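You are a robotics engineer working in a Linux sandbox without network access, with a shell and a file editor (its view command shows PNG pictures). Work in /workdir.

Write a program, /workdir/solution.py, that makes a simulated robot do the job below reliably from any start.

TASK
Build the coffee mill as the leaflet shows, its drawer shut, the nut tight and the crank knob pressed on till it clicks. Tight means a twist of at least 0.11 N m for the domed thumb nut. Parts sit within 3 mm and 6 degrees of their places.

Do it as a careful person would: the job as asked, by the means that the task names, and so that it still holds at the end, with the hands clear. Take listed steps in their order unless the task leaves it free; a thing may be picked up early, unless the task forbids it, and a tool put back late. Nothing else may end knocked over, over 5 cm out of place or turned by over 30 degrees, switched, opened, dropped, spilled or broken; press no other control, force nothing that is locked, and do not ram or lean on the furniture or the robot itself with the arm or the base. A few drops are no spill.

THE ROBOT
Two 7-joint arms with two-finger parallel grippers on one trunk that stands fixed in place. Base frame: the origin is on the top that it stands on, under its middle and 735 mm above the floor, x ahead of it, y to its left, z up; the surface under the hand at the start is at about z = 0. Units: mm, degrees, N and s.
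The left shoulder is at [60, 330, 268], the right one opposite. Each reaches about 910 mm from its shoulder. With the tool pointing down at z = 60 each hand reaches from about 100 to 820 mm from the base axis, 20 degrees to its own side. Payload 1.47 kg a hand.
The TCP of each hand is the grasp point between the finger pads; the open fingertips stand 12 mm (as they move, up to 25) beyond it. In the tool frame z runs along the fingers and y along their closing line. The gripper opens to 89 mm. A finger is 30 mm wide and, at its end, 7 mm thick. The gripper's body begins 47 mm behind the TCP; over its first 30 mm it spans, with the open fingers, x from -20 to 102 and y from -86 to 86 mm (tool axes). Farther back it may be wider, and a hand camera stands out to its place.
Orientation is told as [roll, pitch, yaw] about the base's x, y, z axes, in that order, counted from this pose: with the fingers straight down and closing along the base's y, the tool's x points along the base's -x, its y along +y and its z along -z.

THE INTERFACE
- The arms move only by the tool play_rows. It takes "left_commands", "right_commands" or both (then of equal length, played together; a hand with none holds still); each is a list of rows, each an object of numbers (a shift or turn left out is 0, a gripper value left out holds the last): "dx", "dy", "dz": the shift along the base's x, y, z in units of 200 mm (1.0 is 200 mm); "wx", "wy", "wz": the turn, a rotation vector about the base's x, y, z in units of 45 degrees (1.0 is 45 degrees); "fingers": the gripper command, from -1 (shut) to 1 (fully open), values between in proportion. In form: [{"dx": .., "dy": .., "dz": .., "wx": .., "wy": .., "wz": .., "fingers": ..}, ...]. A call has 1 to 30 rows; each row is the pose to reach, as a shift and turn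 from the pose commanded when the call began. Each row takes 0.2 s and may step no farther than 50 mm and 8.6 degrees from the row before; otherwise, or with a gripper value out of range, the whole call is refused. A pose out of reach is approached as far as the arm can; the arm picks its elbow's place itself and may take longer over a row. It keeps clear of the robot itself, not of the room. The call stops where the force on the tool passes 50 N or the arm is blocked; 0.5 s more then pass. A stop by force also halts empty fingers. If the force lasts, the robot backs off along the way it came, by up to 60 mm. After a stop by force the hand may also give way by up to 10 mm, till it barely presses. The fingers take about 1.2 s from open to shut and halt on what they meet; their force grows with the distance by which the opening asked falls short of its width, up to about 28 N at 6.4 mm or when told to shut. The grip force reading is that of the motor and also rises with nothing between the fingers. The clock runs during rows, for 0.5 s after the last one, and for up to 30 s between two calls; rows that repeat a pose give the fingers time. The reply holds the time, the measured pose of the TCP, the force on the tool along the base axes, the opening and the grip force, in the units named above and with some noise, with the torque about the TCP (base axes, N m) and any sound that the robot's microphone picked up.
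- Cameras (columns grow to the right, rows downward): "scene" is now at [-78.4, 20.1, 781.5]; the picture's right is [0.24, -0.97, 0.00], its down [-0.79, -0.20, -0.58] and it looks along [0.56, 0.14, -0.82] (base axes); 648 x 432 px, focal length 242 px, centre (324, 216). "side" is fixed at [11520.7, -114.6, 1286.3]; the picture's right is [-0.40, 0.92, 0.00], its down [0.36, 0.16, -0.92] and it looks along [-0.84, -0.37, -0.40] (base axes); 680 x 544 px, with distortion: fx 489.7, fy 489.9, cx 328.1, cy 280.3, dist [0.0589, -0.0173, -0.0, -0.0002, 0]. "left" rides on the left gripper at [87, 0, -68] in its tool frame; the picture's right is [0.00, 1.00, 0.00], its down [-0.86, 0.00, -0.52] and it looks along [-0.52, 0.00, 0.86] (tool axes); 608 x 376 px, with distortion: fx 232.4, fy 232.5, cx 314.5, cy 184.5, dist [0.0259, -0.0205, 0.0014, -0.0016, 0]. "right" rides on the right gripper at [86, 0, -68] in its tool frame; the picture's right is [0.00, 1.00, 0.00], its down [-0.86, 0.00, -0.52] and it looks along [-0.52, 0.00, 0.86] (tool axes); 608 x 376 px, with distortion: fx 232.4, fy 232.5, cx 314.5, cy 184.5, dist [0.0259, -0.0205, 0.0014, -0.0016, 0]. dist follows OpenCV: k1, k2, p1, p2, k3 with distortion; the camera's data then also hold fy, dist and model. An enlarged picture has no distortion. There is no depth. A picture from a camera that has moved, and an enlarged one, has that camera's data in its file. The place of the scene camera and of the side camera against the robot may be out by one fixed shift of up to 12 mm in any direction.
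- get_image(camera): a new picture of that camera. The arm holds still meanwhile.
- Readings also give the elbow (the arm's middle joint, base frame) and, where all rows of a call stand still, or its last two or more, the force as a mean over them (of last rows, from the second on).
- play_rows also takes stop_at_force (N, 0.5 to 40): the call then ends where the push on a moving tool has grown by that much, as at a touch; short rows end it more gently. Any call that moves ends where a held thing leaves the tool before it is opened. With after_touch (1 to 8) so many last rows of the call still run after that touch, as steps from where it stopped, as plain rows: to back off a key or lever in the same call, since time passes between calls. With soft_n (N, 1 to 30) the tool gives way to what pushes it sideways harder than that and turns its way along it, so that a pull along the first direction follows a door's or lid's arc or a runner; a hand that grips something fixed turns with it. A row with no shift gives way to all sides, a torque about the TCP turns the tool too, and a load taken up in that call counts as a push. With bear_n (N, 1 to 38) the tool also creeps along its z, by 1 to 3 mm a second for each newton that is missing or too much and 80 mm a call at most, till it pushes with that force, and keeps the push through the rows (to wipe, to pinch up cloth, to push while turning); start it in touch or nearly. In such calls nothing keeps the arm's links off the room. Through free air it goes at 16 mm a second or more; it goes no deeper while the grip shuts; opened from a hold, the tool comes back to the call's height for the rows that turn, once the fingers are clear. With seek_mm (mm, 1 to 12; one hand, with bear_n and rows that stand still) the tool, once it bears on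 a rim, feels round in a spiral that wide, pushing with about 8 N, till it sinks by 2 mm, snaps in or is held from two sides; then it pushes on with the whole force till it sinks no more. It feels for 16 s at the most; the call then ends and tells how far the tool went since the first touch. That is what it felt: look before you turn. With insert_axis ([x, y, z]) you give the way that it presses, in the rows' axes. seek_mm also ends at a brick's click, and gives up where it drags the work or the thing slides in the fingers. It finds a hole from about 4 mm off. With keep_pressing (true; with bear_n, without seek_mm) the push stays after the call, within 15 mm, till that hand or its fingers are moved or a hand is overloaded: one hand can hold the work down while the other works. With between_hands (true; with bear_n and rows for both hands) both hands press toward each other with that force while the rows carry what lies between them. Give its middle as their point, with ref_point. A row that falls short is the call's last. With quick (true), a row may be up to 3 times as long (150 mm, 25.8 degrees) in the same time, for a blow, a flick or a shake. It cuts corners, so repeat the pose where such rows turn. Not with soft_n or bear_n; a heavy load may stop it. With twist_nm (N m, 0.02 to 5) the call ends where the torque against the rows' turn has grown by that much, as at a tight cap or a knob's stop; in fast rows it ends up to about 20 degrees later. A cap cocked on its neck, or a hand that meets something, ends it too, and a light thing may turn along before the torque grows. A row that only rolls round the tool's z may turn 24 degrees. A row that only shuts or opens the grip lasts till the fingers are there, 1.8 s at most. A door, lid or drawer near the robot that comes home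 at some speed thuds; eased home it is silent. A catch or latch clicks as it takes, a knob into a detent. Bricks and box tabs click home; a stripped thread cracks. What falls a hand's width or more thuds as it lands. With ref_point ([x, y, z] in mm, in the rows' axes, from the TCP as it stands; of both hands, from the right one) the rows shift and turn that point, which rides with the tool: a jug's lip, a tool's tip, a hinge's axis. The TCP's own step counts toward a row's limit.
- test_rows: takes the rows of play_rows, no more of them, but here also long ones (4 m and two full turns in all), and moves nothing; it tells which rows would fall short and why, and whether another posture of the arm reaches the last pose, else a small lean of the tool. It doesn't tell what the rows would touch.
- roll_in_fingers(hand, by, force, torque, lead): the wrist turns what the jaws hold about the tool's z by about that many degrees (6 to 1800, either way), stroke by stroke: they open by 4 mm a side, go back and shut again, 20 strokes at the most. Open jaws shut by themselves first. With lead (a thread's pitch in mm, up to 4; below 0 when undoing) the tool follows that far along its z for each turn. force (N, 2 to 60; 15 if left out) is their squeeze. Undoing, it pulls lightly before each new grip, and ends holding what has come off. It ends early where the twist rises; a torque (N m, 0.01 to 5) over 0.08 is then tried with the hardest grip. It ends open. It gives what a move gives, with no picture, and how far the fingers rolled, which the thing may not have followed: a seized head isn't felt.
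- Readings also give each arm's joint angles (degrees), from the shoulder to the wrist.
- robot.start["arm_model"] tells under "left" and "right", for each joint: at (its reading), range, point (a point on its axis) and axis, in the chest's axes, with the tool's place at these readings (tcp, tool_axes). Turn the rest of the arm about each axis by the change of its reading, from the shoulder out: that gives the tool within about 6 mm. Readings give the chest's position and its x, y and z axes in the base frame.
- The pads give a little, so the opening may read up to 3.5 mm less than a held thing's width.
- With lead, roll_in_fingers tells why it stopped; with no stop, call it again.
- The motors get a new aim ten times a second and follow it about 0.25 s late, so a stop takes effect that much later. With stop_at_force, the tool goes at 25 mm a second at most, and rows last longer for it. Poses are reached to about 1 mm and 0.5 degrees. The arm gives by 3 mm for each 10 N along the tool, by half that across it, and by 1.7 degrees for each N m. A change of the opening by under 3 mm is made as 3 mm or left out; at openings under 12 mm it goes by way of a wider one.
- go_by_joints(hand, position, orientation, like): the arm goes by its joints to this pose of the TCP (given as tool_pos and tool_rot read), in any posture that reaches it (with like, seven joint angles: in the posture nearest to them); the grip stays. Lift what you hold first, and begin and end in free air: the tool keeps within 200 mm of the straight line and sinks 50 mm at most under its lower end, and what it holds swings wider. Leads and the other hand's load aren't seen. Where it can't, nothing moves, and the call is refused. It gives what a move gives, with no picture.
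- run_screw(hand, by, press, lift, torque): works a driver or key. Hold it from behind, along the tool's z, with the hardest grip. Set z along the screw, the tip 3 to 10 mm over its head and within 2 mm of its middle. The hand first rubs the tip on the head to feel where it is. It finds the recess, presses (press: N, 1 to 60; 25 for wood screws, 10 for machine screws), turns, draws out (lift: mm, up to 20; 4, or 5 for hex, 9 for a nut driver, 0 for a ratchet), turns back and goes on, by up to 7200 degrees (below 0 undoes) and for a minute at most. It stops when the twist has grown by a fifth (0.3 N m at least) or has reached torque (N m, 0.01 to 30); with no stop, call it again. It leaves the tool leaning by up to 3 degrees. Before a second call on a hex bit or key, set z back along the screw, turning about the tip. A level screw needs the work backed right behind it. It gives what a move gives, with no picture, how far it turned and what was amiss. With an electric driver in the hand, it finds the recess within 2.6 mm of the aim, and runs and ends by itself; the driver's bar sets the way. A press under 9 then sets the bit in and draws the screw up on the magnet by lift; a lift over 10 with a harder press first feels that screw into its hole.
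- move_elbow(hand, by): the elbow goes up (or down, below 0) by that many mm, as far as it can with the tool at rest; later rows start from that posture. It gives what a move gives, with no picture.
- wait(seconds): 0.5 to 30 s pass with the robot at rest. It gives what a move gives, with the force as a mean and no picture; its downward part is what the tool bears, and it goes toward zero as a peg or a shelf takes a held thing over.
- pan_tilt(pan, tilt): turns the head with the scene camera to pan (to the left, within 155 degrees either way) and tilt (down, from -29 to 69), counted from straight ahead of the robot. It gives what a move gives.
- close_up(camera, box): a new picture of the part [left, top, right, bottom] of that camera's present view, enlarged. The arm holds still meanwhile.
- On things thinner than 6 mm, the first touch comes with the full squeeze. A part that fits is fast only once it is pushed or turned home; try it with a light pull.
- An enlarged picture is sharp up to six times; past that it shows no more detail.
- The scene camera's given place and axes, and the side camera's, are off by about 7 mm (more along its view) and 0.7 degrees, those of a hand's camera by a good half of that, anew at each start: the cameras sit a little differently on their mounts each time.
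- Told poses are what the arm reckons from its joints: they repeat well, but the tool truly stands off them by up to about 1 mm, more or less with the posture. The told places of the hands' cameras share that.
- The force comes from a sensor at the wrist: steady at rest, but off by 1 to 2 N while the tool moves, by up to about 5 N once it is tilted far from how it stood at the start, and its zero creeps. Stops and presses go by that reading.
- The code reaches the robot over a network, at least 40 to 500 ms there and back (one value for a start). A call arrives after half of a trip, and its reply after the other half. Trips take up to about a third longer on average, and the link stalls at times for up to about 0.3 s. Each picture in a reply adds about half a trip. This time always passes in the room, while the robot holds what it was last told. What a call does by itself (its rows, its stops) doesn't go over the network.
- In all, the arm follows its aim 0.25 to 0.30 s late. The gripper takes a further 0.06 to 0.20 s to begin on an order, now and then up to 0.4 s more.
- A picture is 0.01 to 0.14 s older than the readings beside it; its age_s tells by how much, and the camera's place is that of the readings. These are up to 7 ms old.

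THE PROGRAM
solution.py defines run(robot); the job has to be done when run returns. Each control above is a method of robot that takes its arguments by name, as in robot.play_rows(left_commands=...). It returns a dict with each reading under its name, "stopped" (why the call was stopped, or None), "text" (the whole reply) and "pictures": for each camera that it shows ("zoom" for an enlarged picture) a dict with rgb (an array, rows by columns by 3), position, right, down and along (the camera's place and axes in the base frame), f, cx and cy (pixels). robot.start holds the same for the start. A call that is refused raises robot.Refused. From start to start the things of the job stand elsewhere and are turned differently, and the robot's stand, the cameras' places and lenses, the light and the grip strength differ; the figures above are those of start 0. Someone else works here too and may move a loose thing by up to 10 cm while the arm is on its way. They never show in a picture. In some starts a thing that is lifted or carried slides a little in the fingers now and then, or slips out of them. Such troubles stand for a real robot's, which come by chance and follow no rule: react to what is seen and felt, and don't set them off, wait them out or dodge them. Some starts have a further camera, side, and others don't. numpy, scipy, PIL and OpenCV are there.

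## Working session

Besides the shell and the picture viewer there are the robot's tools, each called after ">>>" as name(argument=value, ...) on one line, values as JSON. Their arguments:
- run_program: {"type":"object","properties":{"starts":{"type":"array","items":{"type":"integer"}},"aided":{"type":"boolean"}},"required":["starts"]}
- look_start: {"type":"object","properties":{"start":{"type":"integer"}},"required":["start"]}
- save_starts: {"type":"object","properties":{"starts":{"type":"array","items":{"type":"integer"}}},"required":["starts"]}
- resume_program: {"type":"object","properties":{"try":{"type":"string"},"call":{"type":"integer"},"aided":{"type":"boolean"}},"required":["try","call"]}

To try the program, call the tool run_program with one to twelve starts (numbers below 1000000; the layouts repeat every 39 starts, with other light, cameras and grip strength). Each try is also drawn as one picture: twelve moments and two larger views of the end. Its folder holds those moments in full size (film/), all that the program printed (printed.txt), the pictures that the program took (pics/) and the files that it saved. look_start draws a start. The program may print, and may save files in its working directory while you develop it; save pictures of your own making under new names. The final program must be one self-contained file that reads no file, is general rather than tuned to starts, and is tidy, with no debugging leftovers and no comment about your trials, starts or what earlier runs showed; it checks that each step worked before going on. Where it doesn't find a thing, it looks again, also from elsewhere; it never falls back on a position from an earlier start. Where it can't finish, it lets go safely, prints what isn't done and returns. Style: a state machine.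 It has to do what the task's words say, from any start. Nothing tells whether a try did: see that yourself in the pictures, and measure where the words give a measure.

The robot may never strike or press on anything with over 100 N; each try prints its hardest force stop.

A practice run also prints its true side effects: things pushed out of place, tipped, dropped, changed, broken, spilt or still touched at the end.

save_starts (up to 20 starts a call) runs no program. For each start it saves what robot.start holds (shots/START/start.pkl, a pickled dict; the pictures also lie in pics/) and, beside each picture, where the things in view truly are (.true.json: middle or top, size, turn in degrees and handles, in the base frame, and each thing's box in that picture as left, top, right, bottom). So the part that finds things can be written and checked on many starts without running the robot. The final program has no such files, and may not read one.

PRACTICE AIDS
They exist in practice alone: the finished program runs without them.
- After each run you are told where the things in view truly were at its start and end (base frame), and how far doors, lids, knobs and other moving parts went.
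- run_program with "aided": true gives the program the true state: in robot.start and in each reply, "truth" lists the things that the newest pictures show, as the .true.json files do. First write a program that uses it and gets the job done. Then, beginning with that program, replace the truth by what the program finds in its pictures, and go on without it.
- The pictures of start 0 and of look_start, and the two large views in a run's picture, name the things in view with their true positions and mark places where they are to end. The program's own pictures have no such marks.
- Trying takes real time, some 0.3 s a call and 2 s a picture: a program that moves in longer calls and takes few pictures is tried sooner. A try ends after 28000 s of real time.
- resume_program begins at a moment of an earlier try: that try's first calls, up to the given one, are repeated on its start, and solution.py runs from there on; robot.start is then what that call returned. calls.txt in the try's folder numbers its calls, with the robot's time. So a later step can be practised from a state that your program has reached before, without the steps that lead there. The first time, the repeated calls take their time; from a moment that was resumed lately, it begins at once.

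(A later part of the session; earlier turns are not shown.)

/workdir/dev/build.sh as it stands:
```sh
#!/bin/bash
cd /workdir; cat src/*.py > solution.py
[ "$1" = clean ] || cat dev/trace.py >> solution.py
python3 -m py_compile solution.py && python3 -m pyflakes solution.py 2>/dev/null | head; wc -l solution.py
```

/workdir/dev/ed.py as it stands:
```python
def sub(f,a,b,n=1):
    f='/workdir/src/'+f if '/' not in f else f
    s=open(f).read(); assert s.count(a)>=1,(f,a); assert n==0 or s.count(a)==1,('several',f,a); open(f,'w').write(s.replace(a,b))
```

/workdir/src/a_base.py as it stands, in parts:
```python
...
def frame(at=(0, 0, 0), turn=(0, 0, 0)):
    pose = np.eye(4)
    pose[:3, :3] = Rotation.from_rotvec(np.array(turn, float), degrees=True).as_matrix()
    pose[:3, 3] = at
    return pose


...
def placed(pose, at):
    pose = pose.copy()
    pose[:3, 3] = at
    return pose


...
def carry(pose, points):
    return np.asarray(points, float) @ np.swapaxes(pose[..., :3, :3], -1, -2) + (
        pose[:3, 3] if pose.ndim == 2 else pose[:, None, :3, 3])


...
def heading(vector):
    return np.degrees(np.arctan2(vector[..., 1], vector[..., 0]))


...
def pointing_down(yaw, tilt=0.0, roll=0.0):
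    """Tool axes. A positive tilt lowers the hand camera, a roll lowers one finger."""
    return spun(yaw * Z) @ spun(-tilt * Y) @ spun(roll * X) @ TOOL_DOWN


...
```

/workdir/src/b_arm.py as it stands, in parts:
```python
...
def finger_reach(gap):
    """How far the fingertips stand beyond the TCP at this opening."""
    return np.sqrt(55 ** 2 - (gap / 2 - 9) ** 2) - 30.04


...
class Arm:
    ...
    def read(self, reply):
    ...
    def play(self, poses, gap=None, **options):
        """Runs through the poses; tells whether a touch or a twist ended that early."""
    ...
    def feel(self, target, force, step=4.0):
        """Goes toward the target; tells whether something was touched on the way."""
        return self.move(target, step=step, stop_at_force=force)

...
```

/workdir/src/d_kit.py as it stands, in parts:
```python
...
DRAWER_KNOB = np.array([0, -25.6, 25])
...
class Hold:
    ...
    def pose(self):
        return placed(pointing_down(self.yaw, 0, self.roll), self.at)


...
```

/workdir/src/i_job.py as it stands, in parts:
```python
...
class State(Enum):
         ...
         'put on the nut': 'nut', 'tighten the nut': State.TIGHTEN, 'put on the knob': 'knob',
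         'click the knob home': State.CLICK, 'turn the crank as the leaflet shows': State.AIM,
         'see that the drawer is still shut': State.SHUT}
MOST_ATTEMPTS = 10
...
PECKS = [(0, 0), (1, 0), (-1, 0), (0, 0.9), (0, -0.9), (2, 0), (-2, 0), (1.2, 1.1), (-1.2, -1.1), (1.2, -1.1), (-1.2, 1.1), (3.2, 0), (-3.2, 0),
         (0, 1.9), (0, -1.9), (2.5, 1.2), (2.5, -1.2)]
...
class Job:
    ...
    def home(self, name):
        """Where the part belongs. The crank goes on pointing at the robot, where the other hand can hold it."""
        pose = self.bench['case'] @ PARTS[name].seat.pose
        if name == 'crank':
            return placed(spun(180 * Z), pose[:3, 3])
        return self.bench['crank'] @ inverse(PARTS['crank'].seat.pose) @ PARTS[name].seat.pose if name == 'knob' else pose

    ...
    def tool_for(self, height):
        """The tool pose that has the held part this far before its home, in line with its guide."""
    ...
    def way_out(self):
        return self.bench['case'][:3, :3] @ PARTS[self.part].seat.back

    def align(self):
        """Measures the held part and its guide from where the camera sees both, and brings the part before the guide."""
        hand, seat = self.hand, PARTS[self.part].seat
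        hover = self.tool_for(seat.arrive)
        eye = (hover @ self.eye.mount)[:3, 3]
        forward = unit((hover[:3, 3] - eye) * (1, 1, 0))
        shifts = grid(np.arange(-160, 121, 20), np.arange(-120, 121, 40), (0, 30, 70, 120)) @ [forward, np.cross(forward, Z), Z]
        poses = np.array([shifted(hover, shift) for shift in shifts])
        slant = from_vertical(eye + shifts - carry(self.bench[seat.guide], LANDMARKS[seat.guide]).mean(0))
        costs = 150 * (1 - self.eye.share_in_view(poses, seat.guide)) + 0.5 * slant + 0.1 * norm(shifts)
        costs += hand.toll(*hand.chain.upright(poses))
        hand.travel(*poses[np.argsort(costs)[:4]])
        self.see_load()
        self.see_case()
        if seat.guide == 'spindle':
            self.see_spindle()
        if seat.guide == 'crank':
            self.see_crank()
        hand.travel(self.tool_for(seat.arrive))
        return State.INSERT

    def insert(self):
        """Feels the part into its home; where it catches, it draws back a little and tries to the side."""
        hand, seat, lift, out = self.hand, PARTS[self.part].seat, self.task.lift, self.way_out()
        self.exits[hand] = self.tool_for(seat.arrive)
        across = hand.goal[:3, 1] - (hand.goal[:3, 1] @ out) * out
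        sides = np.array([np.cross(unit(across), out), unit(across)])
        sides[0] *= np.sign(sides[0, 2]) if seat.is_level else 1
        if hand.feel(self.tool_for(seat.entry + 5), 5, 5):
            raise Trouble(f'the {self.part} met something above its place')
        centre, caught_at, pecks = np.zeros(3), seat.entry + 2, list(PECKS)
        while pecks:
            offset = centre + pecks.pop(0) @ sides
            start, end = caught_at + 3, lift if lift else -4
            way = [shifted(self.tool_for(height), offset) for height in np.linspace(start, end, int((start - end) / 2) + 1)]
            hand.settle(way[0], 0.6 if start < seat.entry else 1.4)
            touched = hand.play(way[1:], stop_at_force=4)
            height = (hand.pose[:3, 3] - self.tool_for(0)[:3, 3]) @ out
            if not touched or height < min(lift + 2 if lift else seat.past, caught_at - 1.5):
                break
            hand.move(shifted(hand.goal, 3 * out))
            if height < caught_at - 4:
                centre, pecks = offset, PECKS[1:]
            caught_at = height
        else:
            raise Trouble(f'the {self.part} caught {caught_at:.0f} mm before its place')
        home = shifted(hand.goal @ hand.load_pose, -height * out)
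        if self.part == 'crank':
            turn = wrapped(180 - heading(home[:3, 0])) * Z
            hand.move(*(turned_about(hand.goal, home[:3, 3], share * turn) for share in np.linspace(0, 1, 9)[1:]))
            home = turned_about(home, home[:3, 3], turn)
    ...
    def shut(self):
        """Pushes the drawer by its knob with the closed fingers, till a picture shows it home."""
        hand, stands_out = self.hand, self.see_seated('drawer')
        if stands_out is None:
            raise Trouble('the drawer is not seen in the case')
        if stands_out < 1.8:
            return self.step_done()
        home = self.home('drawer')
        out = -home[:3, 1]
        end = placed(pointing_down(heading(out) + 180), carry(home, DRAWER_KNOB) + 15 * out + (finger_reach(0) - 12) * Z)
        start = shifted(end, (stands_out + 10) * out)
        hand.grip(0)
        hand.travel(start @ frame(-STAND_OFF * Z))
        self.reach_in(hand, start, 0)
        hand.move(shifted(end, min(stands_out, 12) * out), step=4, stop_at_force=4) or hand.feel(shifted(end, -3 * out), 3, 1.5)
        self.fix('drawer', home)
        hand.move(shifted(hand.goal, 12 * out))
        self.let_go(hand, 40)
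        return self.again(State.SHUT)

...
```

```bash
cd /workdir && f() { grep -n "$2" -B$3 -A$4 runs/043_start$1/log.txt | cut -c1-175 | grep -v 'play5 ' ; echo ------; }; f 80 'hopper caught' 62 22 | grep -v 'play1 '; f 79 'fingers closed to 68' 9 0; f 79 'closed to 0.0' 9 8; f 72 'closed to 0.0' 9 10; f 63 'fingers met' 6 10
```

```text
345-    340 r play5f t661 [714.4 -214.5 87.2] [-6 20 -145] F [-0.7 -0.7 -0.8] g 6.4 
346-ALIGN hopper call 340 t661 real 1242 cpu 156
347-    341 r go_b t665 [591.9 -217.3 275.2] [-7 20 -150] F [-0.9 -0.8 -0.7] g 6.4 
348-    342 r go_b t666 [488.9 -227.2 274.4] [-6 20 -153] F [-0.7 -0.8 -0.8] g 6.4 
349-  P47 load hopper 0.90 [472.8 -185.2 217.8] y-8.8 t1.6 moved [-2.0 1.1 -1.0] [1.3 0.6 1.0] | err [-1.1 0.2 -0.2] true y65.0 t2 2.0s
350-  P48 case case 0.99 [543.5 -200.8 9.0] y-0.8 t0.0  | err [-0.5 -0.0 0.0] true y-1.0 t0 0.6s
351-    347 r go_b t674 [560.5 -240.6 275.8] [-5 19 -152] F [-0.7 -0.8 -0.9] g 5.6 
352-INSERT hopper call 347 t674 real 1272 cpu 160
353-    348 r play20f t679 [560.2 -241.1 180.0] [-5 19 -152] F [-0.8 -0.8 -0.7] g 5.6 
355-    350 r play9f t683 [560.1 -240.8 177.1] [-5 19 -152] F [-0.6 -0.7 -0.7] g 5.6 TOUCH
358-    353 r play9f t687 [560.1 -241.9 176.3] [-5 19 -152] F [-0.9 -1.2 0.4] g 5.6 TOUCH
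361-    356 r play9f t692 [561.5 -240.1 176.4] [-5 19 -152] F [-1.0 -1.0 0.5] g 5.6 TOUCH
364-    359 r play9f t696 [561.3 -241.6 176.5] [-5 19 -152] F [-0.5 -0.8 0.6] g 5.6 TOUCH
367-    362 r play9f t701 [560.0 -240.6 176.2] [-5 19 -152] F [-0.8 -0.9 0.3] g 5.6 TOUCH
370-    365 r play9f t705 [558.9 -241.8 176.2] [-5 19 -152] F [-0.8 -1.0 0.4] g 5.6 TOUCH
373-    368 r play9f t710 [562.5 -239.9 176.5] [-5 19 -152] F [-0.7 -0.9 0.7] g 5.6 TOUCH
376-    371 r play9f t714 [560.2 -242.6 176.2] [-5 19 -152] F [-0.8 -0.9 -0.6] g 5.6 TOUCH
379-    374 r play9f t718 [560.5 -239.2 176.1] [-5 19 -152] F [-0.7 -0.8 -0.2] g 5.6 TOUCH
382-    377 r play8f t723 [559.1 -240.8 175.9] [-5 19 -152] F [-0.9 -1.2 0.6] g 5.6 TOUCH
385-    380 r play8f t728 [562.3 -241.9 176.2] [-5 19 -152] F [-1.1 -1.1 0.6] g 5.6 TOUCH
388-    383 r play9f t732 [557.9 -242.3 176.3] [-5 19 -152] F [-1.2 -1.0 0.5] g 5.6 TOUCH
391-    386 r play9f t736 [563.8 -239.1 176.3] [-5 19 -152] F [-0.9 -0.9 0.4] g 5.6 TOUCH
394-    389 r play9f t741 [561.3 -242.5 176.0] [-5 19 -152] F [-1.1 -1.1 0.5] g 5.6 TOUCH
397-    392 r play8f t745 [560.0 -239.2 176.0] [-5 19 -152] F [-0.9 -1.0 0.4] g 5.6 TOUCH
400-    395 r play8f t750 [558.9 -243.7 175.3] [-5 19 -152] F [-1.3 -1.5 -0.1] g 5.6 TOUCH
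403-    398 r play8f t754 [558.0 -240.7 176.2] [-5 19 -152] F [-1.2 -1.2 0.3] g 5.6 TOUCH
405:## INSERT: the hopper caught 11 mm before its place
406-RECOVER hopper call 399 t755 real 1384 cpu 160
407-    400 r play4 t757 [560.7 -240.7 274.7] [-5 19 -152] F [-1.0 -0.6 -0.8] g 5.6 
408-ALIGN hopper call 400 t757 real 1387 cpu 160
409-    401 r go_b t759 [489.2 -229.1 274.8] [-5 19 -152] F [-0.8 -0.5 -1.0] g 5.6 
410-  P49 load hopper 0.91 [474.7 -184.7 217.6] y-5.2 t6.0 moved [2.6 -0.2 2.8] [4.5 4.5 -2.1] | err [-1.1 0.2 0.5] true y64.0 t6 2.1s
411-  P50 case case 0.99 [543.7 -200.6 9.0] y-0.7 t0.0  | err [-0.3 0.2 0.0] true y-1.0 t0 0.6s
412-    406 r go_b t768 [558.5 -240.6 277.8] [-1 15 -154] F [-0.7 -0.4 -0.8] g 5.6 
413-INSERT hopper call 406 t768 real 1411 cpu 164
414-    407 r play20f t773 [558.2 -240.5 182.7] [-1 15 -154] F [-0.5 -0.3 -1.1] g 5.6 
416-    409 r play9f t777 [558.5 -241.1 167.7] [-1 15 -154] F [-0.7 -0.7 0.7] g 5.6 TOUCH
418-    411 r play3 t781 [544.7 -247.6 230.6] [-1 15 -154] F [-0.7 -0.5 0.3] g 25.9 
419-CHECK hopper call 411 t781 real 1426 cpu 164
420-    412 r play2 t782 [542.4 -256.9 257.0] [-7 12 -168] F [-0.6 -0.6 0.3] g 25.9 
421-    413 r go_b t785 [543.8 -283.7 257.7] [-0 -40 90] F [-1.4 -0.4 -0.5] g 25.9 
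422-  P51 case case 0.99 [543.8 -200.4 9.0] y-0.8 t0.0  | err [-0.2 0.3 0.0] true y-1.0 t0 0.6s
423-  P52 seated hopper 0.83 [544.1 -201.1 107.3] y0.0 t0.2  | err [0.1 0.0 0.3] true y61.0 t0 0.6s
424-## Done: put on the hopper
425-CHOOSE hopper call 417 t785 real 1438 cpu 165
426-PLAN hopper call 417 t785 real 1438 cpu 165
427-  plan lid final tilt -30>-30 lift 0.0 w 26.2 46.2 [] at [861 -180 51] to [539 -198 187]
------
17-  plan drawer final tilt -40>-40 lift 62 w 59 79 [] at [569 283 43] to [555 241 55]
18-PICK drawer call 21 t33 real 258 cpu 42
19-    22 l play1 t66 [231.5 268.9 334.5] [0 20 150] F [0.2 0.2 -0.4] g 78.3 
20-    23 l go_b t70 [609.5 295.6 92.3] [0 40 16] F [-0.2 -0.2 0.1] g 78.3 
21-  P6 loose drawer 0.79 [594.2 291.3 9.2] y106.5 t0.2  | err [-0.7 -0.4 -0.2] true y107.0 t0 0.9s
22-    26 l play1 t73 [606.9 295.5 92.7] [0 40 16] F [0.0 0.5 0.2] g 78.3 
23-    27 l play13f t76 [566.6 283.3 42.5] [0 40 16] F [0.2 0.5 0.3] g 78.3 
25-    29 l play1 t80 [567.2 283.4 43.8] [0 40 16] F [-1.2 0.6 3.1] g 68.1 
26:## PICK: the fingers closed to 68.1 mm on the drawer
------
143-  plan cone final tilt -40>-40 lift 20 w 25.5 45.5 [] at [857 110 41] to [554 157 142]
144-PICK cone call 145 t297 real 682 cpu 114
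145-    146 l play1 t306 [556.5 236.3 261.2] [-0 -40 -90] F [0.5 0.5 -0.1] g 45.9 
146-    147 l go_b t310 [827.5 139.5 90.2] [-0 40 135] F [0.1 0.0 -0.7] g 45.9 
147-  P31 loose cone 0.88 [856.9 109.3 9.0] y0.2 t0.0  | err [-0.1 0.3 -0.5] true y45.0 t0 0.6s
148-    150 l play1 t312 [825.8 140.7 90.2] [-0 40 135] F [0.2 0.2 -1.0] g 45.9 
149-    151 l play14f t316 [855.0 110.8 40.2] [-0 40 135] F [0.2 0.3 -0.8] g 45.6 
151-    153 l play1 t319 [857.4 108.5 49.6] [-0 41 135] F [2.9 -2.4 5.9] g 0.0 
152:## PICK: the fingers closed to 0.0 mm on the cone
153-RECOVER cone call 153 t319 real 702 cpu 115
154-    154 l play1 t320 [857.4 108.5 49.6] [-0 41 135] F [0.5 0.3 -0.7] g 9.9 
155-    155 l play3 t322 [824.9 141.3 90.0] [-0 40 135] F [0.3 0.3 -0.5] g 9.9 
156-CHOOSE cone call 155 t322 real 706 cpu 115
157-PLAN cone call 155 t322 real 706 cpu 115
158-LOCATE cone call 155 t322 real 706 cpu 115
159-    156 l go_b t325 [727.0 144.2 307.7] [-0 30 165] F [0.1 0.2 -0.3] g 9.9 
160-  P32 candidates cone 0.70 [843 124 22] t0 0.66 [837 124 22] t180 0.47 [843 121 20] t100 0.17 [702 394 11] t100 true [841.0, 122.0, 22.0] 0
------
385-  plan nut final tilt -10>-10 lift 0.0 w 22.4 42.4 [] at [615 -291 38] to [541 -155 221]
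386-PICK nut call 379 t773 real 1493 cpu 203
387-    380 r play1 t786 [507.5 -235.9 318.8] [0 -40 90] F [-0.4 0.3 0.4] g 41.7 
388-    381 r go_b t790 [609.6 -301.2 101.5] [-0 10 -120] F [-0.9 0.2 0.4] g 41.7 
389-  P79 loose nut 0.82 [616.3 -289.3 9.0] y-2.0 t0.0  | err [-0.7 0.7 0.0] true y127.0 t0 0.6s
390-    384 r play1 t793 [609.6 -302.5 101.6] [-0 10 -120] F [-0.8 0.1 0.7] g 41.7 
391-    385 r play14f t797 [614.3 -292.5 37.7] [-0 10 -120] F [-0.8 0.3 0.6] g 41.7 
393-    387 r play1 t800 [614.6 -292.6 37.4] [-0 10 -120] F [-0.9 0.2 0.7] g 0.0 
394:## PICK: the fingers closed to 0.0 mm on the nut
395-RECOVER nut call 387 t800 real 1513 cpu 203
396-    388 r play1 t802 [614.5 -292.6 37.3] [-0 10 -120] F [-1.0 0.2 0.7] g 10.1 
397-    389 r play3 t803 [608.8 -303.1 102.2] [-0 10 -120] F [-0.9 0.4 0.4] g 10.1 
398-CHOOSE nut call 389 t803 real 1516 cpu 203
399-PLAN nut call 389 t803 real 1516 cpu 203
400-LOCATE nut call 389 t803 real 1516 cpu 203
401-    390 r go_b t806 [537.4 -289.3 326.3] [0 20 180] F [-1.2 0.0 0.3] g 10.1 
402-  P80 candidates nut 0.85 [626 -348 19] t0 0.42 [791 -384 19] t0 0.33 [773 -228 19] t0 0.22 [497 -178 117] t0 true [626.0, -347.0, 19.0] 0
403-  P81 loose nut 0.91 [627.9 -347.0 9.0] y0.0 t0.0  | err [1.9 -0.0 0.0] true y128.0 t0 0.6s
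404-  P82 loose nut 0.00 [786.9 -385.2 9.0] y0.0 t0.0  | err [160.9 -38.2 0.0] true y128.0 t0 0.0s
------
497-PICK knob call 492 t1057 real 2164 cpu 261
498-    493 r play1 t1074 [545.4 -233.1 330.3] [-0 -40 90] F [-0.4 1.2 -0.3] g 49.9 
499-    494 r go_b t1078 [853.6 -348.7 89.5] [15 40 -127] F [-0.2 1.8 -0.2] g 49.9 
500-  P90 loose knob 0.99 [905.8 -308.6 17.4] y-117.2 t77.4  | err [1.0 2.2 0.3] true y-33.0 t77 0.6s
501-    497 r play1 t1081 [853.4 -351.0 88.8] [14 40 -126] F [-0.1 2.0 -0.5] g 49.9 
502-    498 r play13f t1085 [889.8 -328.4 42.8] [14 40 -126] F [-0.2 1.9 0.2] g 49.9 TOUCH
503:## PICK: the fingers met something on their way in
504-RECOVER knob call 498 t1085 real 2186 cpu 261
505-    499 r play1 t1086 [889.1 -328.7 42.0] [14 40 -126] F [0.9 1.8 1.0] g 59.5 
506-    500 r play3 t1087 [852.7 -350.7 89.6] [15 40 -126] F [-0.1 1.9 -0.3] g 60.1 
507-CHOOSE knob call 500 t1087 real 2189 cpu 261
508-PLAN knob call 500 t1087 real 2189 cpu 261
509-LOCATE knob call 500 t1087 real 2189 cpu 261
510-    501 r go_b t1090 [763.9 -323.7 307.6] [-0 30 180] F [-0.2 1.9 -0.1] g 60.1 
511-  P91 candidates knob 0.86 [899 -324 21] t77 0.66 [896 -327 26] t0 0.55 [896 -327 26] t180 0.29 [1106 -377 12] t77 true [897.0, -326.0, 21.0] 77
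512-  P92 loose knob 0.99 [907.6 -307.3 17.5] y-117.1 t77.4  | err [2.8 3.5 0.3] true y-33.0 t77 0.6s
513-  P93 loose knob 0.57 [894.5 -328.0 9.0] y0.4 t0.0  | err [-2.5 -2.0 5.5] true y-33.0 t77 0.6s
------
```

```bash
cd /workdir && cat > /tmp/e.py <<'EOF'
exec(open('/workdir/dev/ed.py').read())
sub('i_job.py', """         'click the knob home': State.CLICK, 'turn the crank as the leaflet shows': State.AIM,
         'see that the drawer is still shut': State.SHUT}""", """         'click the knob home': State.CLICK, 'see that the drawer is still shut': State.SHUT,
         'turn the crank as the leaflet shows': State.AIM}""")
sub('i_job.py', '''"""Pushes the drawer by its knob with the closed fingers, till a picture shows it home."""''',
 '''"""Pushes the drawer by its knob with the closed fingers, leaning away from the hopper, till a picture shows it home."""''')
sub('i_job.py', "if stands_out < 1.8:", "if stands_out < 2.3:")
sub('i_job.py', """        end = placed(pointing_down(heading(out) + 180), carry(home, DRAWER_KNOB) + 15 * out + (finger_reach(0) - 12) * Z)
""", """        end = placed(pointing_down(heading(out) + 180, 18), carry(home, DRAWER_KNOB - 10 * Z)) @ frame((15, 0, -finger_reach(0)))
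""")
sub('i_job.py', """            touched = hand.play(way[1:], stop_at_force=4)
            height = (hand.pose[:3, 3] - self.tool_for(0)[:3, 3]) @ out
            if not touched or height < min(lift + 2 if lift else seat.past, caught_at - 1.5):
                break
""", """            touched = hand.play(way[1:], stop_at_force=4)
            if touched and seat.is_level and enough < self.height_left() < caught_at - 1.5:
                touched = hand.feel(way[-1], 4, 2)
            height = self.height_left()
            if not touched or height < min(enough, caught_at - 1.5):
                break
""")
sub('i_job.py', """        centre, caught_at, pecks = np.zeros(3), seat.entry + 2, list(PECKS)
""", """        centre, caught_at, pecks = np.zeros(3), seat.entry + 2, list(PECKS)
        enough = lift + 2 if lift else seat.past
""")
sub('i_job.py', """    def align(self):
""", """    def height_left(self):
        return (self.hand.pose - self.tool_for(0))[:3, 3] @ self.way_out()

    def align(self):
""")
EOF
python3 /tmp/e.py; dev/build.sh; grep -n 'def insert' -A42 src/i_job.py; cat src/c_shapes.py | head -96
```

```text
2113 solution.py
356:    def insert(self):
357-        """Feels the part into its home; where it catches, it draws back a little and tries to the side."""
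358-        hand, seat, lift, out = self.hand, PARTS[self.part].seat, self.task.lift, self.way_out()
359-        self.exits[hand] = self.tool_for(seat.arrive)
360-        across = hand.goal[:3, 1] - (hand.goal[:3, 1] @ out) * out
361-        sides = np.array([np.cross(unit(across), out), unit(across)])
362-        sides[0] *= np.sign(sides[0, 2]) if seat.is_level else 1
363-        if hand.feel(self.tool_for(seat.entry + 5), 5, 5):
364-            raise Trouble(f'the {self.part} met something above its place')
365-        centre, caught_at, pecks = np.zeros(3), seat.entry + 2, list(PECKS)
366-        enough = lift + 2 if lift else seat.past
367-        while pecks:
368-            offset = centre + pecks.pop(0) @ sides
369-            start, end = caught_at + 3, lift if lift else -4
370-            way = [shifted(self.tool_for(height), offset) for height in np.linspace(start, end, int((start - end) / 2) + 1)]
371-            hand.settle(way[0], 0.6 if start < seat.entry else 1.4)
372-            touched = hand.play(way[1:], stop_at_force=4)
373-            if touched and seat.is_level and enough < self.height_left() < caught_at - 1.5:
374-                touched = hand.feel(way[-1], 4, 2)
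375-            height = self.height_left()
376-            if not touched or height < min(enough, caught_at - 1.5):
377-                break
378-            hand.move(shifted(hand.goal, 3 * out))
379-            if height < caught_at - 4:
380-                centre, pecks = offset, PECKS[1:]
381-            caught_at = height
382-        else:
383-            raise Trouble(f'the {self.part} caught {caught_at:.0f} mm before its place')
384-        home = shifted(hand.goal @ hand.load_pose, -height * out)
385-        if self.part == 'crank':
386-            turn = wrapped(180 - heading(home[:3, 0])) * Z
387-            hand.move(*(turned_about(hand.goal, home[:3, 3], share * turn) for share in np.linspace(0, 1, 9)[1:]))
388-            home = turned_about(home, home[:3, 3], turn)
389-        self.fix(self.part, shifted(home, height * out) if seat.is_level else home)
390-        self.let_go(hand, self.task.opening)
391-        return State.CHECK
392-
393-    def check(self):
394-        """Sees whether the part sits in its place; if not, it is a loose part again."""
395-        name, seat = self.part, PARTS[self.part].seat
396-        allowed = seat.let_go[1] + 8 if seat.is_level else 12 if name == 'knob' else 3.5
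397-        stands_out = self.see_seated(name)
398-        if stands_out is None:


# ---------------------------------------------------------------- shapes

def box_distance(points, half):
    beyond = np.abs(points) - half
    return norm(np.maximum(beyond, 0)) + np.minimum(beyond.max(-1), 0)


class Block:
    faces = np.array([[0, 2, 3, 1], [4, 5, 7, 6], [0, 1, 5, 4], [2, 6, 7, 3], [0, 4, 6, 2], [1, 3, 7, 5]])

    def __init__(self, xs, ys, zs, pose=np.eye(4)):
        self.pose = pose @ frame(np.mean([xs, ys, zs], 1))
        self.half = np.ptp([xs, ys, zs], axis=1) / 2
        self.corners = carry(self.pose, self.half * np.array(list(itertools.product((-1, 1), repeat=3)))[:, ::-1])

    def distance(self, points):
        return box_distance(carry(inverse(self.pose), points), self.half)


class Turned:
    """A body of revolution about z; its profile of (radius, height) runs counterclockwise."""

    def __init__(self, profile, pose=np.eye(4), sides=32):
        self.pose, self.profile = pose, np.array(profile, float)
        angles = np.arange(sides) * 2 * np.pi / sides
        self.corners = carry(pose, [(max(r, 1e-3) * np.cos(a), max(r, 1e-3) * np.sin(a), z) for r, z in profile for a in angles])
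        grid = np.arange(len(self.corners)).reshape(-1, sides)
        faces = np.stack([grid, np.roll(grid, -1, 1), np.roll(grid, (-1, -1), (0, 1)), np.roll(grid, -1, 0)], -1)
        self.faces = (faces if profile[0][0] else faces[:-1]).reshape(-1, 4)

    def distance(self, points):
        local = carry(inverse(self.pose), points)
        offset = np.c_[norm(local[:, :2]) + 1e-6, local[:, 2] + 1e-6][:, None] - self.profile
        run = np.roll(self.profile, -1, 0) - self.profile
        share = np.clip((offset * run).sum(2) / (run * run).sum(1), 0, 1)
        level = offset[..., 1] / (run[:, 1] + 1e-12)
        crossings = ((level >= 0) & (level < 1) & (level * run[:, 0] > offset[..., 0])).sum(1)
        return norm(offset - share[..., None] * run).min(1) * np.where(crossings % 2, -1, 1)


class Shape:
    """A union of solids, with samples along its edges and over its skin."""

    def __init__(self, *solids, spacing=2.0):
        self.solids, self.sketches = solids, {}
        self.corners = np.vstack([solid.corners for solid in solids])
        firsts = np.cumsum([0] + [len(solid.corners) for solid in solids])
        faces = np.vstack([solid.faces + first for solid, first in zip(solids, firsts)])
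        self.middle = (self.corners.max(0) + self.corners.min(0)) / 2
        self.half = self.corners.max(0) - self.middle
        self.radius = norm(self.corners - self.middle).max()
        self.triangles = self.corners[np.vstack([faces[:, :3], faces[:, [0, 2, 3]]])]
        quads = self.corners[faces]
        areas = np.cross(quads[:, 2] - quads[:, 0], quads[:, 3] - quads[:, 1]) / 2
        self.sample_edges(faces, unit(areas), spacing)
        chance = np.random.default_rng(0)
        chosen = quads[chance.choice(len(quads), 200, p=norm(areas) / norm(areas).sum())]
        u, v = chance.random((2, 200, 1))
        self.skin = (1 - v) * ((1 - u) * chosen[:, 0] + u * chosen[:, 1]) + v * ((1 - u) * chosen[:, 3] + u * chosen[:, 2])

    def sample_edges(self, faces, normals, spacing):
        owners, samples = {}, []
        for face, normal in zip(faces, normals):
            for ends in zip(face, np.roll(face, -1)):
                owners.setdefault(tuple(sorted(ends)), []).append(normal)
        for (first, last), pair in owners.items():
            run = self.corners[last] - self.corners[first]
            count = int(np.ceil((norm(run) - 0.05) / spacing))
            samples += [(self.corners[first] + (i + 0.5) / count * run, run / count, *pair) for i in range(count)]
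        points, runs, left, right = np.array(samples).transpose(1, 0, 2)
        in_corner = self.distance(points + 0.3 * (left + right)) < 0
        in_seam = np.minimum(self.distance(points + 0.3 * (left - right)), self.distance(points + 0.3 * (right - left))) < 0
        real = in_corner | ~in_seam | ((left * right).sum(1) > 0.1)
        self.points, self.runs, self.left, self.right = points[real], runs[real], left[real], right[real]

    def distance(self, points):
        return np.min([solid.distance(points) for solid in self.solids], 0)

    def hides(self, eye, points):
        """Which of the points lie behind the shape."""
        fans, rays = self.triangles - eye, points - eye
        sides = np.cross(np.roll(fans, -1, 1), np.roll(fans, -2, 1))
        volume = (fans[:, 0] * sides[:, 0]).sum(1)
        facing = volume < -1e-6
        shares = (sides[facing] / volume[facing, None, None]) @ rays.T
        return ((shares.min(1) >= 0) & (shares.sum(1) > 1 + 0.5 / norm(rays))).any(0)

    def outline(self, eye):
        """The samples of the silhouette and of the sharp edges that this eye sees, and the edges' runs there."""
        left, right = (((eye - self.points) * normals).sum(1) > 0 for normals in (self.left, self.right))
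        sharp = (self.left * self.right).sum(1) < 0.75
        shown = np.flatnonzero((left != right) | (sharp & left))
        shown = shown[~self.hides(eye, self.points[shown])]
        return self.points[shown], self.runs[shown]
```

```bash
cd /workdir && grep -ho 'heard: [a-z ,]*' runs/04*/log.txt | sort | uniq -c; which black yapf autopep8 ruff pyflakes flake8; python3 -m pyflakes --version; for n in 120 130 140; do echo $n $(cat src/*.py | awk -v n=$n 'length>n' | wc -l); done; awk 'length>120 {print FILENAME":"FNR": "$0}' src/*.py | cut -c5-
```

```text
     28 heard: snap
      4 heard: thud
      1 heard: thud, thud
120 81
130 22
140 4
b_arm.py:35:             link[:, :3, :3] += np.sin(angle)[:, None, None] * cross + (1 - np.cos(angle))[:, None, None] * (cross @ cross)
b_arm.py:142:         return self.play([pose for ends in zip((self.goal,) + targets, targets) for pose in line(*ends, step)], **options)
c_shapes.py:28:         self.corners = carry(pose, [(max(r, 1e-3) * np.cos(a), max(r, 1e-3) * np.sin(a), z) for r, z in profile for a in angles])
c_shapes.py:61:         self.skin = (1 - v) * ((1 - u) * chosen[:, 0] + u * chosen[:, 1]) + v * ((1 - u) * chosen[:, 3] + u * chosen[:, 2])
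c_shapes.py:74:         in_seam = np.minimum(self.distance(points + 0.3 * (left - right)), self.distance(points + 0.3 * (right - left))) < 0
c_shapes.py:136:     links = [Block((-12, 12), (min(gap / 2, gap / 4 + 7), gap / 2 + 50), (-46, finger_reach(gap) - 39), side) for side in over(Z, 0, 180)]
d_kit.py:14: ON_BOARD = {'board': np.eye(4), 'rim': np.eye(4), 'easel': frame((0, 75, 0)), 'stand': frame((-160, 0, 0)), 'rests': frame((266.5, -140, 0)),
d_kit.py:16: CASE_TOP = Shape(Block((-60, 60), (-58, 58), (90.4, 98)), Turned([(20.6, 98), (20.62, 98), (20.62, 98.02), (20.6, 98.02)]))
d_kit.py:20:     'rim': Shape(*(Block(xs, ys, (-BOARD_HEIGHT, 0.4), side) for xs, ys in (((384, 390), (-280, 280)), ((-384, 384), (274, 280)))
d_kit.py:22:     'easel': Shape(Block((-212, 212), (0, 60), (0, 300), spun(-27 * X)), Block((-212, 212), (60, 195), (0, 200)), spacing=50),
d_kit.py:29:     'other hand': Shape(Block((-70, 115), (-70, 70), (-310, -35)), Block((-16, 16), (-35, 35), (-35, 25)), spacing=2000),
d_kit.py:38:     within `tilts`, and meet the point at one of the `offsets` from the pads' middle. A hold that is not firm only serves
d_kit.py:60:     catch it. A `centred` part sets the loose spindle upright on its way. `sag` is a point of the part and the turn about
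d_kit.py:79:         return [np.eye(4)] + [turned_about(np.eye(4), self.sag[0], share * self.sag[1]) for share in (0.5, 1) if self.sag]
d_kit.py:84:     """`attitudes` are the turns, from upright, in which it can lie, the usual one first. `play`, `droop` and `wobble` tell
d_kit.py:85:     how far it is usually off in the fingers: in mm along the pads, and in degrees about their closing line and toward a pad.
d_kit.py:111:         'warm', Seat(frame((0, -52, 11.8)), 'case', 115, 94, (48, 69), lift_cost=0.5, is_level=True, sag=((0, 80, 0), 6 * X)),
d_kit.py:113:         + [Hold((x, -3, 47), 6, 3, yaw, cost=40, tilts=(30, 60), offsets=(0,), is_firm=False) for x in (-33.5, 33.5) for yaw in (0, 180)],
d_kit.py:117:               Block((-3.2, 3.2), (-3.2, 3.2), (91, 99)), Turned([(0, 99), (3, 99), (3, 108), (2, 109), (0, 109)], sides=16)),
d_kit.py:123:         [Hold((0, 0, 17), 22, 4, tilts=(0, 20)), Hold((0, 0, 11), 25.5, 7, cost=8, tilts=(30, 50), offsets=(-11, 11), shortfalls=(0,)),
d_kit.py:137:         Shape(Turned([(5.6, 0), (41, 0), (41, 5.5), (46.4, 5.5), (46.4, 8.6), (13.1, 14.7), (13.1, 24), (5.6, 24)], sides=48)),
d_kit.py:145:               Block((-3.7, 3.7), (-11, -3.7), (0, 8)), Block((-3.7, 3.7), (3.7, 11), (0, 8)), Block((11, 70), (-5.7, 5.7), (0, 8)),
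d_kit.py:148:         [Hold((x, 0, 5.5), width, 3.2, yaw, cost=cost) for yaw in (0, 180) for x, width, cost in ((0, 22, 0), (34, 11.4, 8))]
d_kit.py:153:         'steel', Seat(frame((0, 0, 183)), 'spindle', 22, 4, past=2.5), [Hold((0, 0, 9), 22.4, 5)], over(Y, 0, 88, 180), is_mirror=True, clarity=0.6),
d_kit.py:155:         Shape(Turned([(3.6, 0), (8.65, 0), (8.65, 5.6), (13.1, 19.5), (13.6, 26.2), (10.1, 35), (0.01, 35), (0.01, 18), (3.6, 18)])),
d_kit.py:156:         'red', Seat(frame((CRANK_ARM, 0, 178.5)), 'crank', 32, 15.5, past=8), [Hold((0, 0, 23), 27, 8)], over(Y, 77.4, 0, 180),
e_plan.py:60:         centres = [wrist + share * forearm for share in np.linspace(0, 1, 8)] + [elbow, flange, flange + 60 * axes[:, 6]]
e_plan.py:72:         """What passing through each posture costs. A load is kept low and over the board, where a fall does least harm."""
e_plan.py:86:         count = 20 * max(norm(np.diff(fine[:, :2, 3], axis=0)).max() / 28, norm(turn_between(fine[:-1], fine[1:])).max() / 7.5)
e_plan.py:104:                 if count == 1 or short.max() <= 1.3 * tolls[:count].max() + 2 and short.mean() <= 1.15 * tolls[:count].mean() + 1:
e_plan.py:152:         """The lowest tool pose straight above this one where the load is clear of things, or as clear as the hand allows."""
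f_vision.py:112:         local = carry(inverse(self.pose), points).astype(np.float32) + (shifts @ self.pose[:3, :3]).astype(np.float32)[:, None]
f_vision.py:176:         errors = steps[best[1]] + np.clip((before - after)[best] / (2 * (before - 2 * middle + after)[best] - 1e-9), -1, 1)
f_vision.py:193:         step = np.linalg.solve(rates.T @ (rates * trust[:, None]) + np.diag(stiffness), rates.T @ (trust * errors) - stiffness * offset)
f_vision.py:198:     """Moves the shape onto the picture's edges. `spread` is how far it may be off, along and about the axes of `about`."""
f_vision.py:219:     return max([(pose, picture.agreement(shape, pose)) for pose in fits] or [(poses[0], 0.0)], key=lambda entry: entry[1])
f_vision.py:223:     """Like `seek`, for the nut: it is found by what it mirrors. From close by its edges tell its place and attitude; they
f_vision.py:231:     fitted, agreement = seek(picture, shape, [turned_about(pose, carry(pose, shape.middle), yaw * Z) for yaw in yaws], square(6, 1), LYING)
f_vision.py:264:         match = cv2.filter2D(green, -1, pattern.reshape(len(near), -1) / np.abs(pattern).sum(), borderType=cv2.BORDER_CONSTANT)
f_vision.py:281:             suits = maps[8][picture.pixels(carry(pose, [shape.middle] if part.is_mirror else shape.skin[:30]), offsets)].mean(1)
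f_vision.py:286:                     picture.likeness(maps, carry(pose, points), runs @ pose[:3, :3].T, shifts) * np.sqrt(suits[suits > 0.4]))
f_vision.py:290:         if len(chosen) < count and all(norm(carry(pose, shape.skin[0]) - carry(other, shape.skin[0])) > 12 for _, other in chosen):
g_grasp.py:28:         yield Hold(shape.middle + across * (extent.max() + extent.min()) / 2, np.ptp(extent), 7, roll=roll, cost=20, is_firm=False)
g_grasp.py:37:         for tilt, offset, shallower, spare in itertools.product(range(-180, 180, 10), held.offsets, held.shortfalls, (20, 10)):
g_grasp.py:38:             if held.depth - shallower >= 2 and held.tilts[0] <= abs(tilt) <= held.tilts[1] and (held.is_firm or not firmly):
g_grasp.py:39:                 pose = held.pose @ spun(tilt * Y) @ frame((offset, 0, held.depth - shallower - finger_reach(held.width)))
g_grasp.py:52:     """Take `name` at `origin` with the tool at `grasp` in its frame, and let it go at `place`: on the mill, or aside."""
g_grasp.py:84:             closing, slope = (np.degrees(np.arccos(np.abs(tools[:, :3, axis] @ tool[:3, axis]).clip(0, 1))) for axis in (1, 2))
g_grasp.py:101:         """The grasps that the arm can make where the part lies, each at its best turn round the part's axis, and that turn."""
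g_grasp.py:132:         return Plan(name, self.bench[name], spin @ held.poses[0], held.widths[0], held.openings[0], place @ inverse(spin), lifts[best[1]],
g_grasp.py:138:         far = [name for name in self.loose('spindle') if norm((middle_of(name, self.bench[name]) - self.hand.chain.shoulder)[:2]) > 740]
g_grasp.py:149:         return carry(self.bench['case'] @ seat.pose, grid(np.linspace(-24, 24, 5), np.arange(-seat.arrive - 30, -10, 12), [10]))
g_grasp.py:159:             plan.blockers += [other for other in self.loose(name) if self.bench.room(self.drawer_lane(), 20.0, [other]) < 0]
h_look.py:8: LANDMARKS = {'case': np.array([(29 * x, 28 * y, CASE_HEIGHT + 1) for x, y in grid(range(-2, 3), range(-2, 3)) if 2 in (abs(x), abs(y))]),
h_look.py:9:              'spindle': grid((-4, 4), (-4, 4), (93, 100, 107)), 'crank': grid((-4, 4), (-4, 4), (10, 17, 24)) + CRANK_ARM * X}
h_look.py:41:     return pose if norm(ups[0] - ups[1]) < 1 else resting(part.shape, turn, middle_of(name, pose), floor_under(name, pose))
h_look.py:64:         centre = np.clip(self.lens['f'] * local[:2] / max(local[2], 1) + (self.lens['cx'], self.lens['cy']), half, limits - half)
h_look.py:75:         pose, agreement = seek(picture, Shape(*fingertips(self.hand.gap)), [np.eye(4)], shifts, (5, 5, 5, 0.4, 0.4, 0.4), CAMERA_IN_TOOL)
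h_look.py:120:             fitted, agreement = seek(picture, part.shape, poses, shifts, (play, 0.5, 0.02, part.wobble, droop, part.wobble), about)
h_look.py:127:         picture = self.shoot(middle_of(name, home @ frame(55 * seat.is_level * seat.back)), 2 * shape.radius + 40, [name])
h_look.py:128:         shifts = (grid(np.arange(-2, 2.1), np.arange(-2, 2.1), [0])[:, [0, 2, 1] if seat.is_level else [0, 1, 2]][:, None]
h_look.py:130:         poses = [home @ spun(yaw * Z) @ sag for yaw in (range(-12, 13, 2) if name == 'crank' else [0]) for sag in seat.sags]
h_look.py:134:         """The pose of a part that lies about there, and its agreement. It is taken to lie flat unless it clearly leans."""
h_look.py:148:         return self.bench.room(points, 0.0, GROUND) > -4 and self.bench.room(points, 0.0, self.bench.keys() - {name, *GROUND}) < 5
h_look.py:159:         areas = carry(board, spots[on_board]), carry(board, spots[~on_board]), carry(self.bench['case'], square(57, 3) + CASE_HEIGHT * Z)
h_look.py:182:         found = [(match, pose, picture) for picture in pictures for match, pose in self.candidates(picture, name, part.attitudes[:1], True)]
h_look.py:189:         """Measures the candidates; gives the one that explains most edges and lies free of other things, and its agreement."""
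h_look.py:202:         pose, agreement = self.likeliest(name, self.candidates(self.overview(point), name, attitudes[:1] if part.is_mirror else attitudes)[:4])
h_look.py:209:                                      for found in search(picture, part, ways_to_lie(name, [attitude]), places, floor, 1, by_tone=False)])
h_look.py:214:         view = Picture(self.lens, self.mount, [(gripper_screen(hand.gap), np.eye(4)), (SHAPES[hand.load], hand.load_pose)])
i_job.py:34: PECKS = [(0, 0), (1, 0), (-1, 0), (0, 0.9), (0, -0.9), (2, 0), (-2, 0), (1.2, 1.1), (-1.2, -1.1), (1.2, -1.1), (-1.2, 1.1), (3.2, 0), (-3.2, 0),
i_job.py:92:         return self.bench['crank'] @ inverse(PARTS['crank'].seat.pose) @ PARTS[name].seat.pose if name == 'knob' else pose
i_job.py:185:             pose = np.vstack([np.column_stack([data[key] for key in ('right', 'down', 'along', 'position')]), (0, 0, 0, 1)])
i_job.py:336:         """Measures the held part and its guide from where the camera sees both, and brings the part before the guide."""
i_job.py:341:         shifts = grid(np.arange(-160, 121, 20), np.arange(-120, 121, 40), (0, 30, 70, 120)) @ [forward, np.cross(forward, Z), Z]
i_job.py:370:             way = [shifted(self.tool_for(height), offset) for height in np.linspace(start, end, int((start - end) / 2) + 1)]
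i_job.py:409:         """Pushes the drawer by its knob with the closed fingers, leaning away from the hopper, till a picture shows it home."""
i_job.py:417:         end = placed(pointing_down(heading(out) + 180, 18), carry(home, DRAWER_KNOB - 10 * Z)) @ frame((15, 0, -finger_reach(0)))
i_job.py:422:         hand.move(shifted(end, min(stands_out, 12) * out), step=4, stop_at_force=4) or hand.feel(shifted(end, -3 * out), 3, 1.5)
i_job.py:548:         places = np.array([resting(SHAPES[hand.load], spin @ turn, spots[task.setbacks % len(spots)], BOARD_HEIGHT) for spin in SPINS])
i_job.py:549:         task.place = hand.choose(places @ inverse(hand.load_pose), task.opening, self.bench.keys() - set(GROUND)) @ hand.load_posewhich: no black in (/usr/local/sbin:/usr/local/bin:/usr/sbin:/usr/bin:/sbin:/bin)
which: no yapf in (/usr/local/sbin:/usr/local/bin:/usr/sbin:/usr/bin:/sbin:/bin)
which: no autopep8 in (/usr/local/sbin:/usr/local/bin:/usr/sbin:/usr/bin:/sbin:/bin)
which: no ruff in (/usr/local/sbin:/usr/local/bin:/usr/sbin:/usr/bin:/sbin:/bin)
which: no pyflakes in (/usr/local/sbin:/usr/local/bin:/usr/sbin:/usr/bin:/sbin:/bin)
which: no flake8 in (/usr/local/sbin:/usr/local/bin:/usr/sbin:/usr/bin:/sbin:/bin)
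python3.13: No module named pyflakes
```

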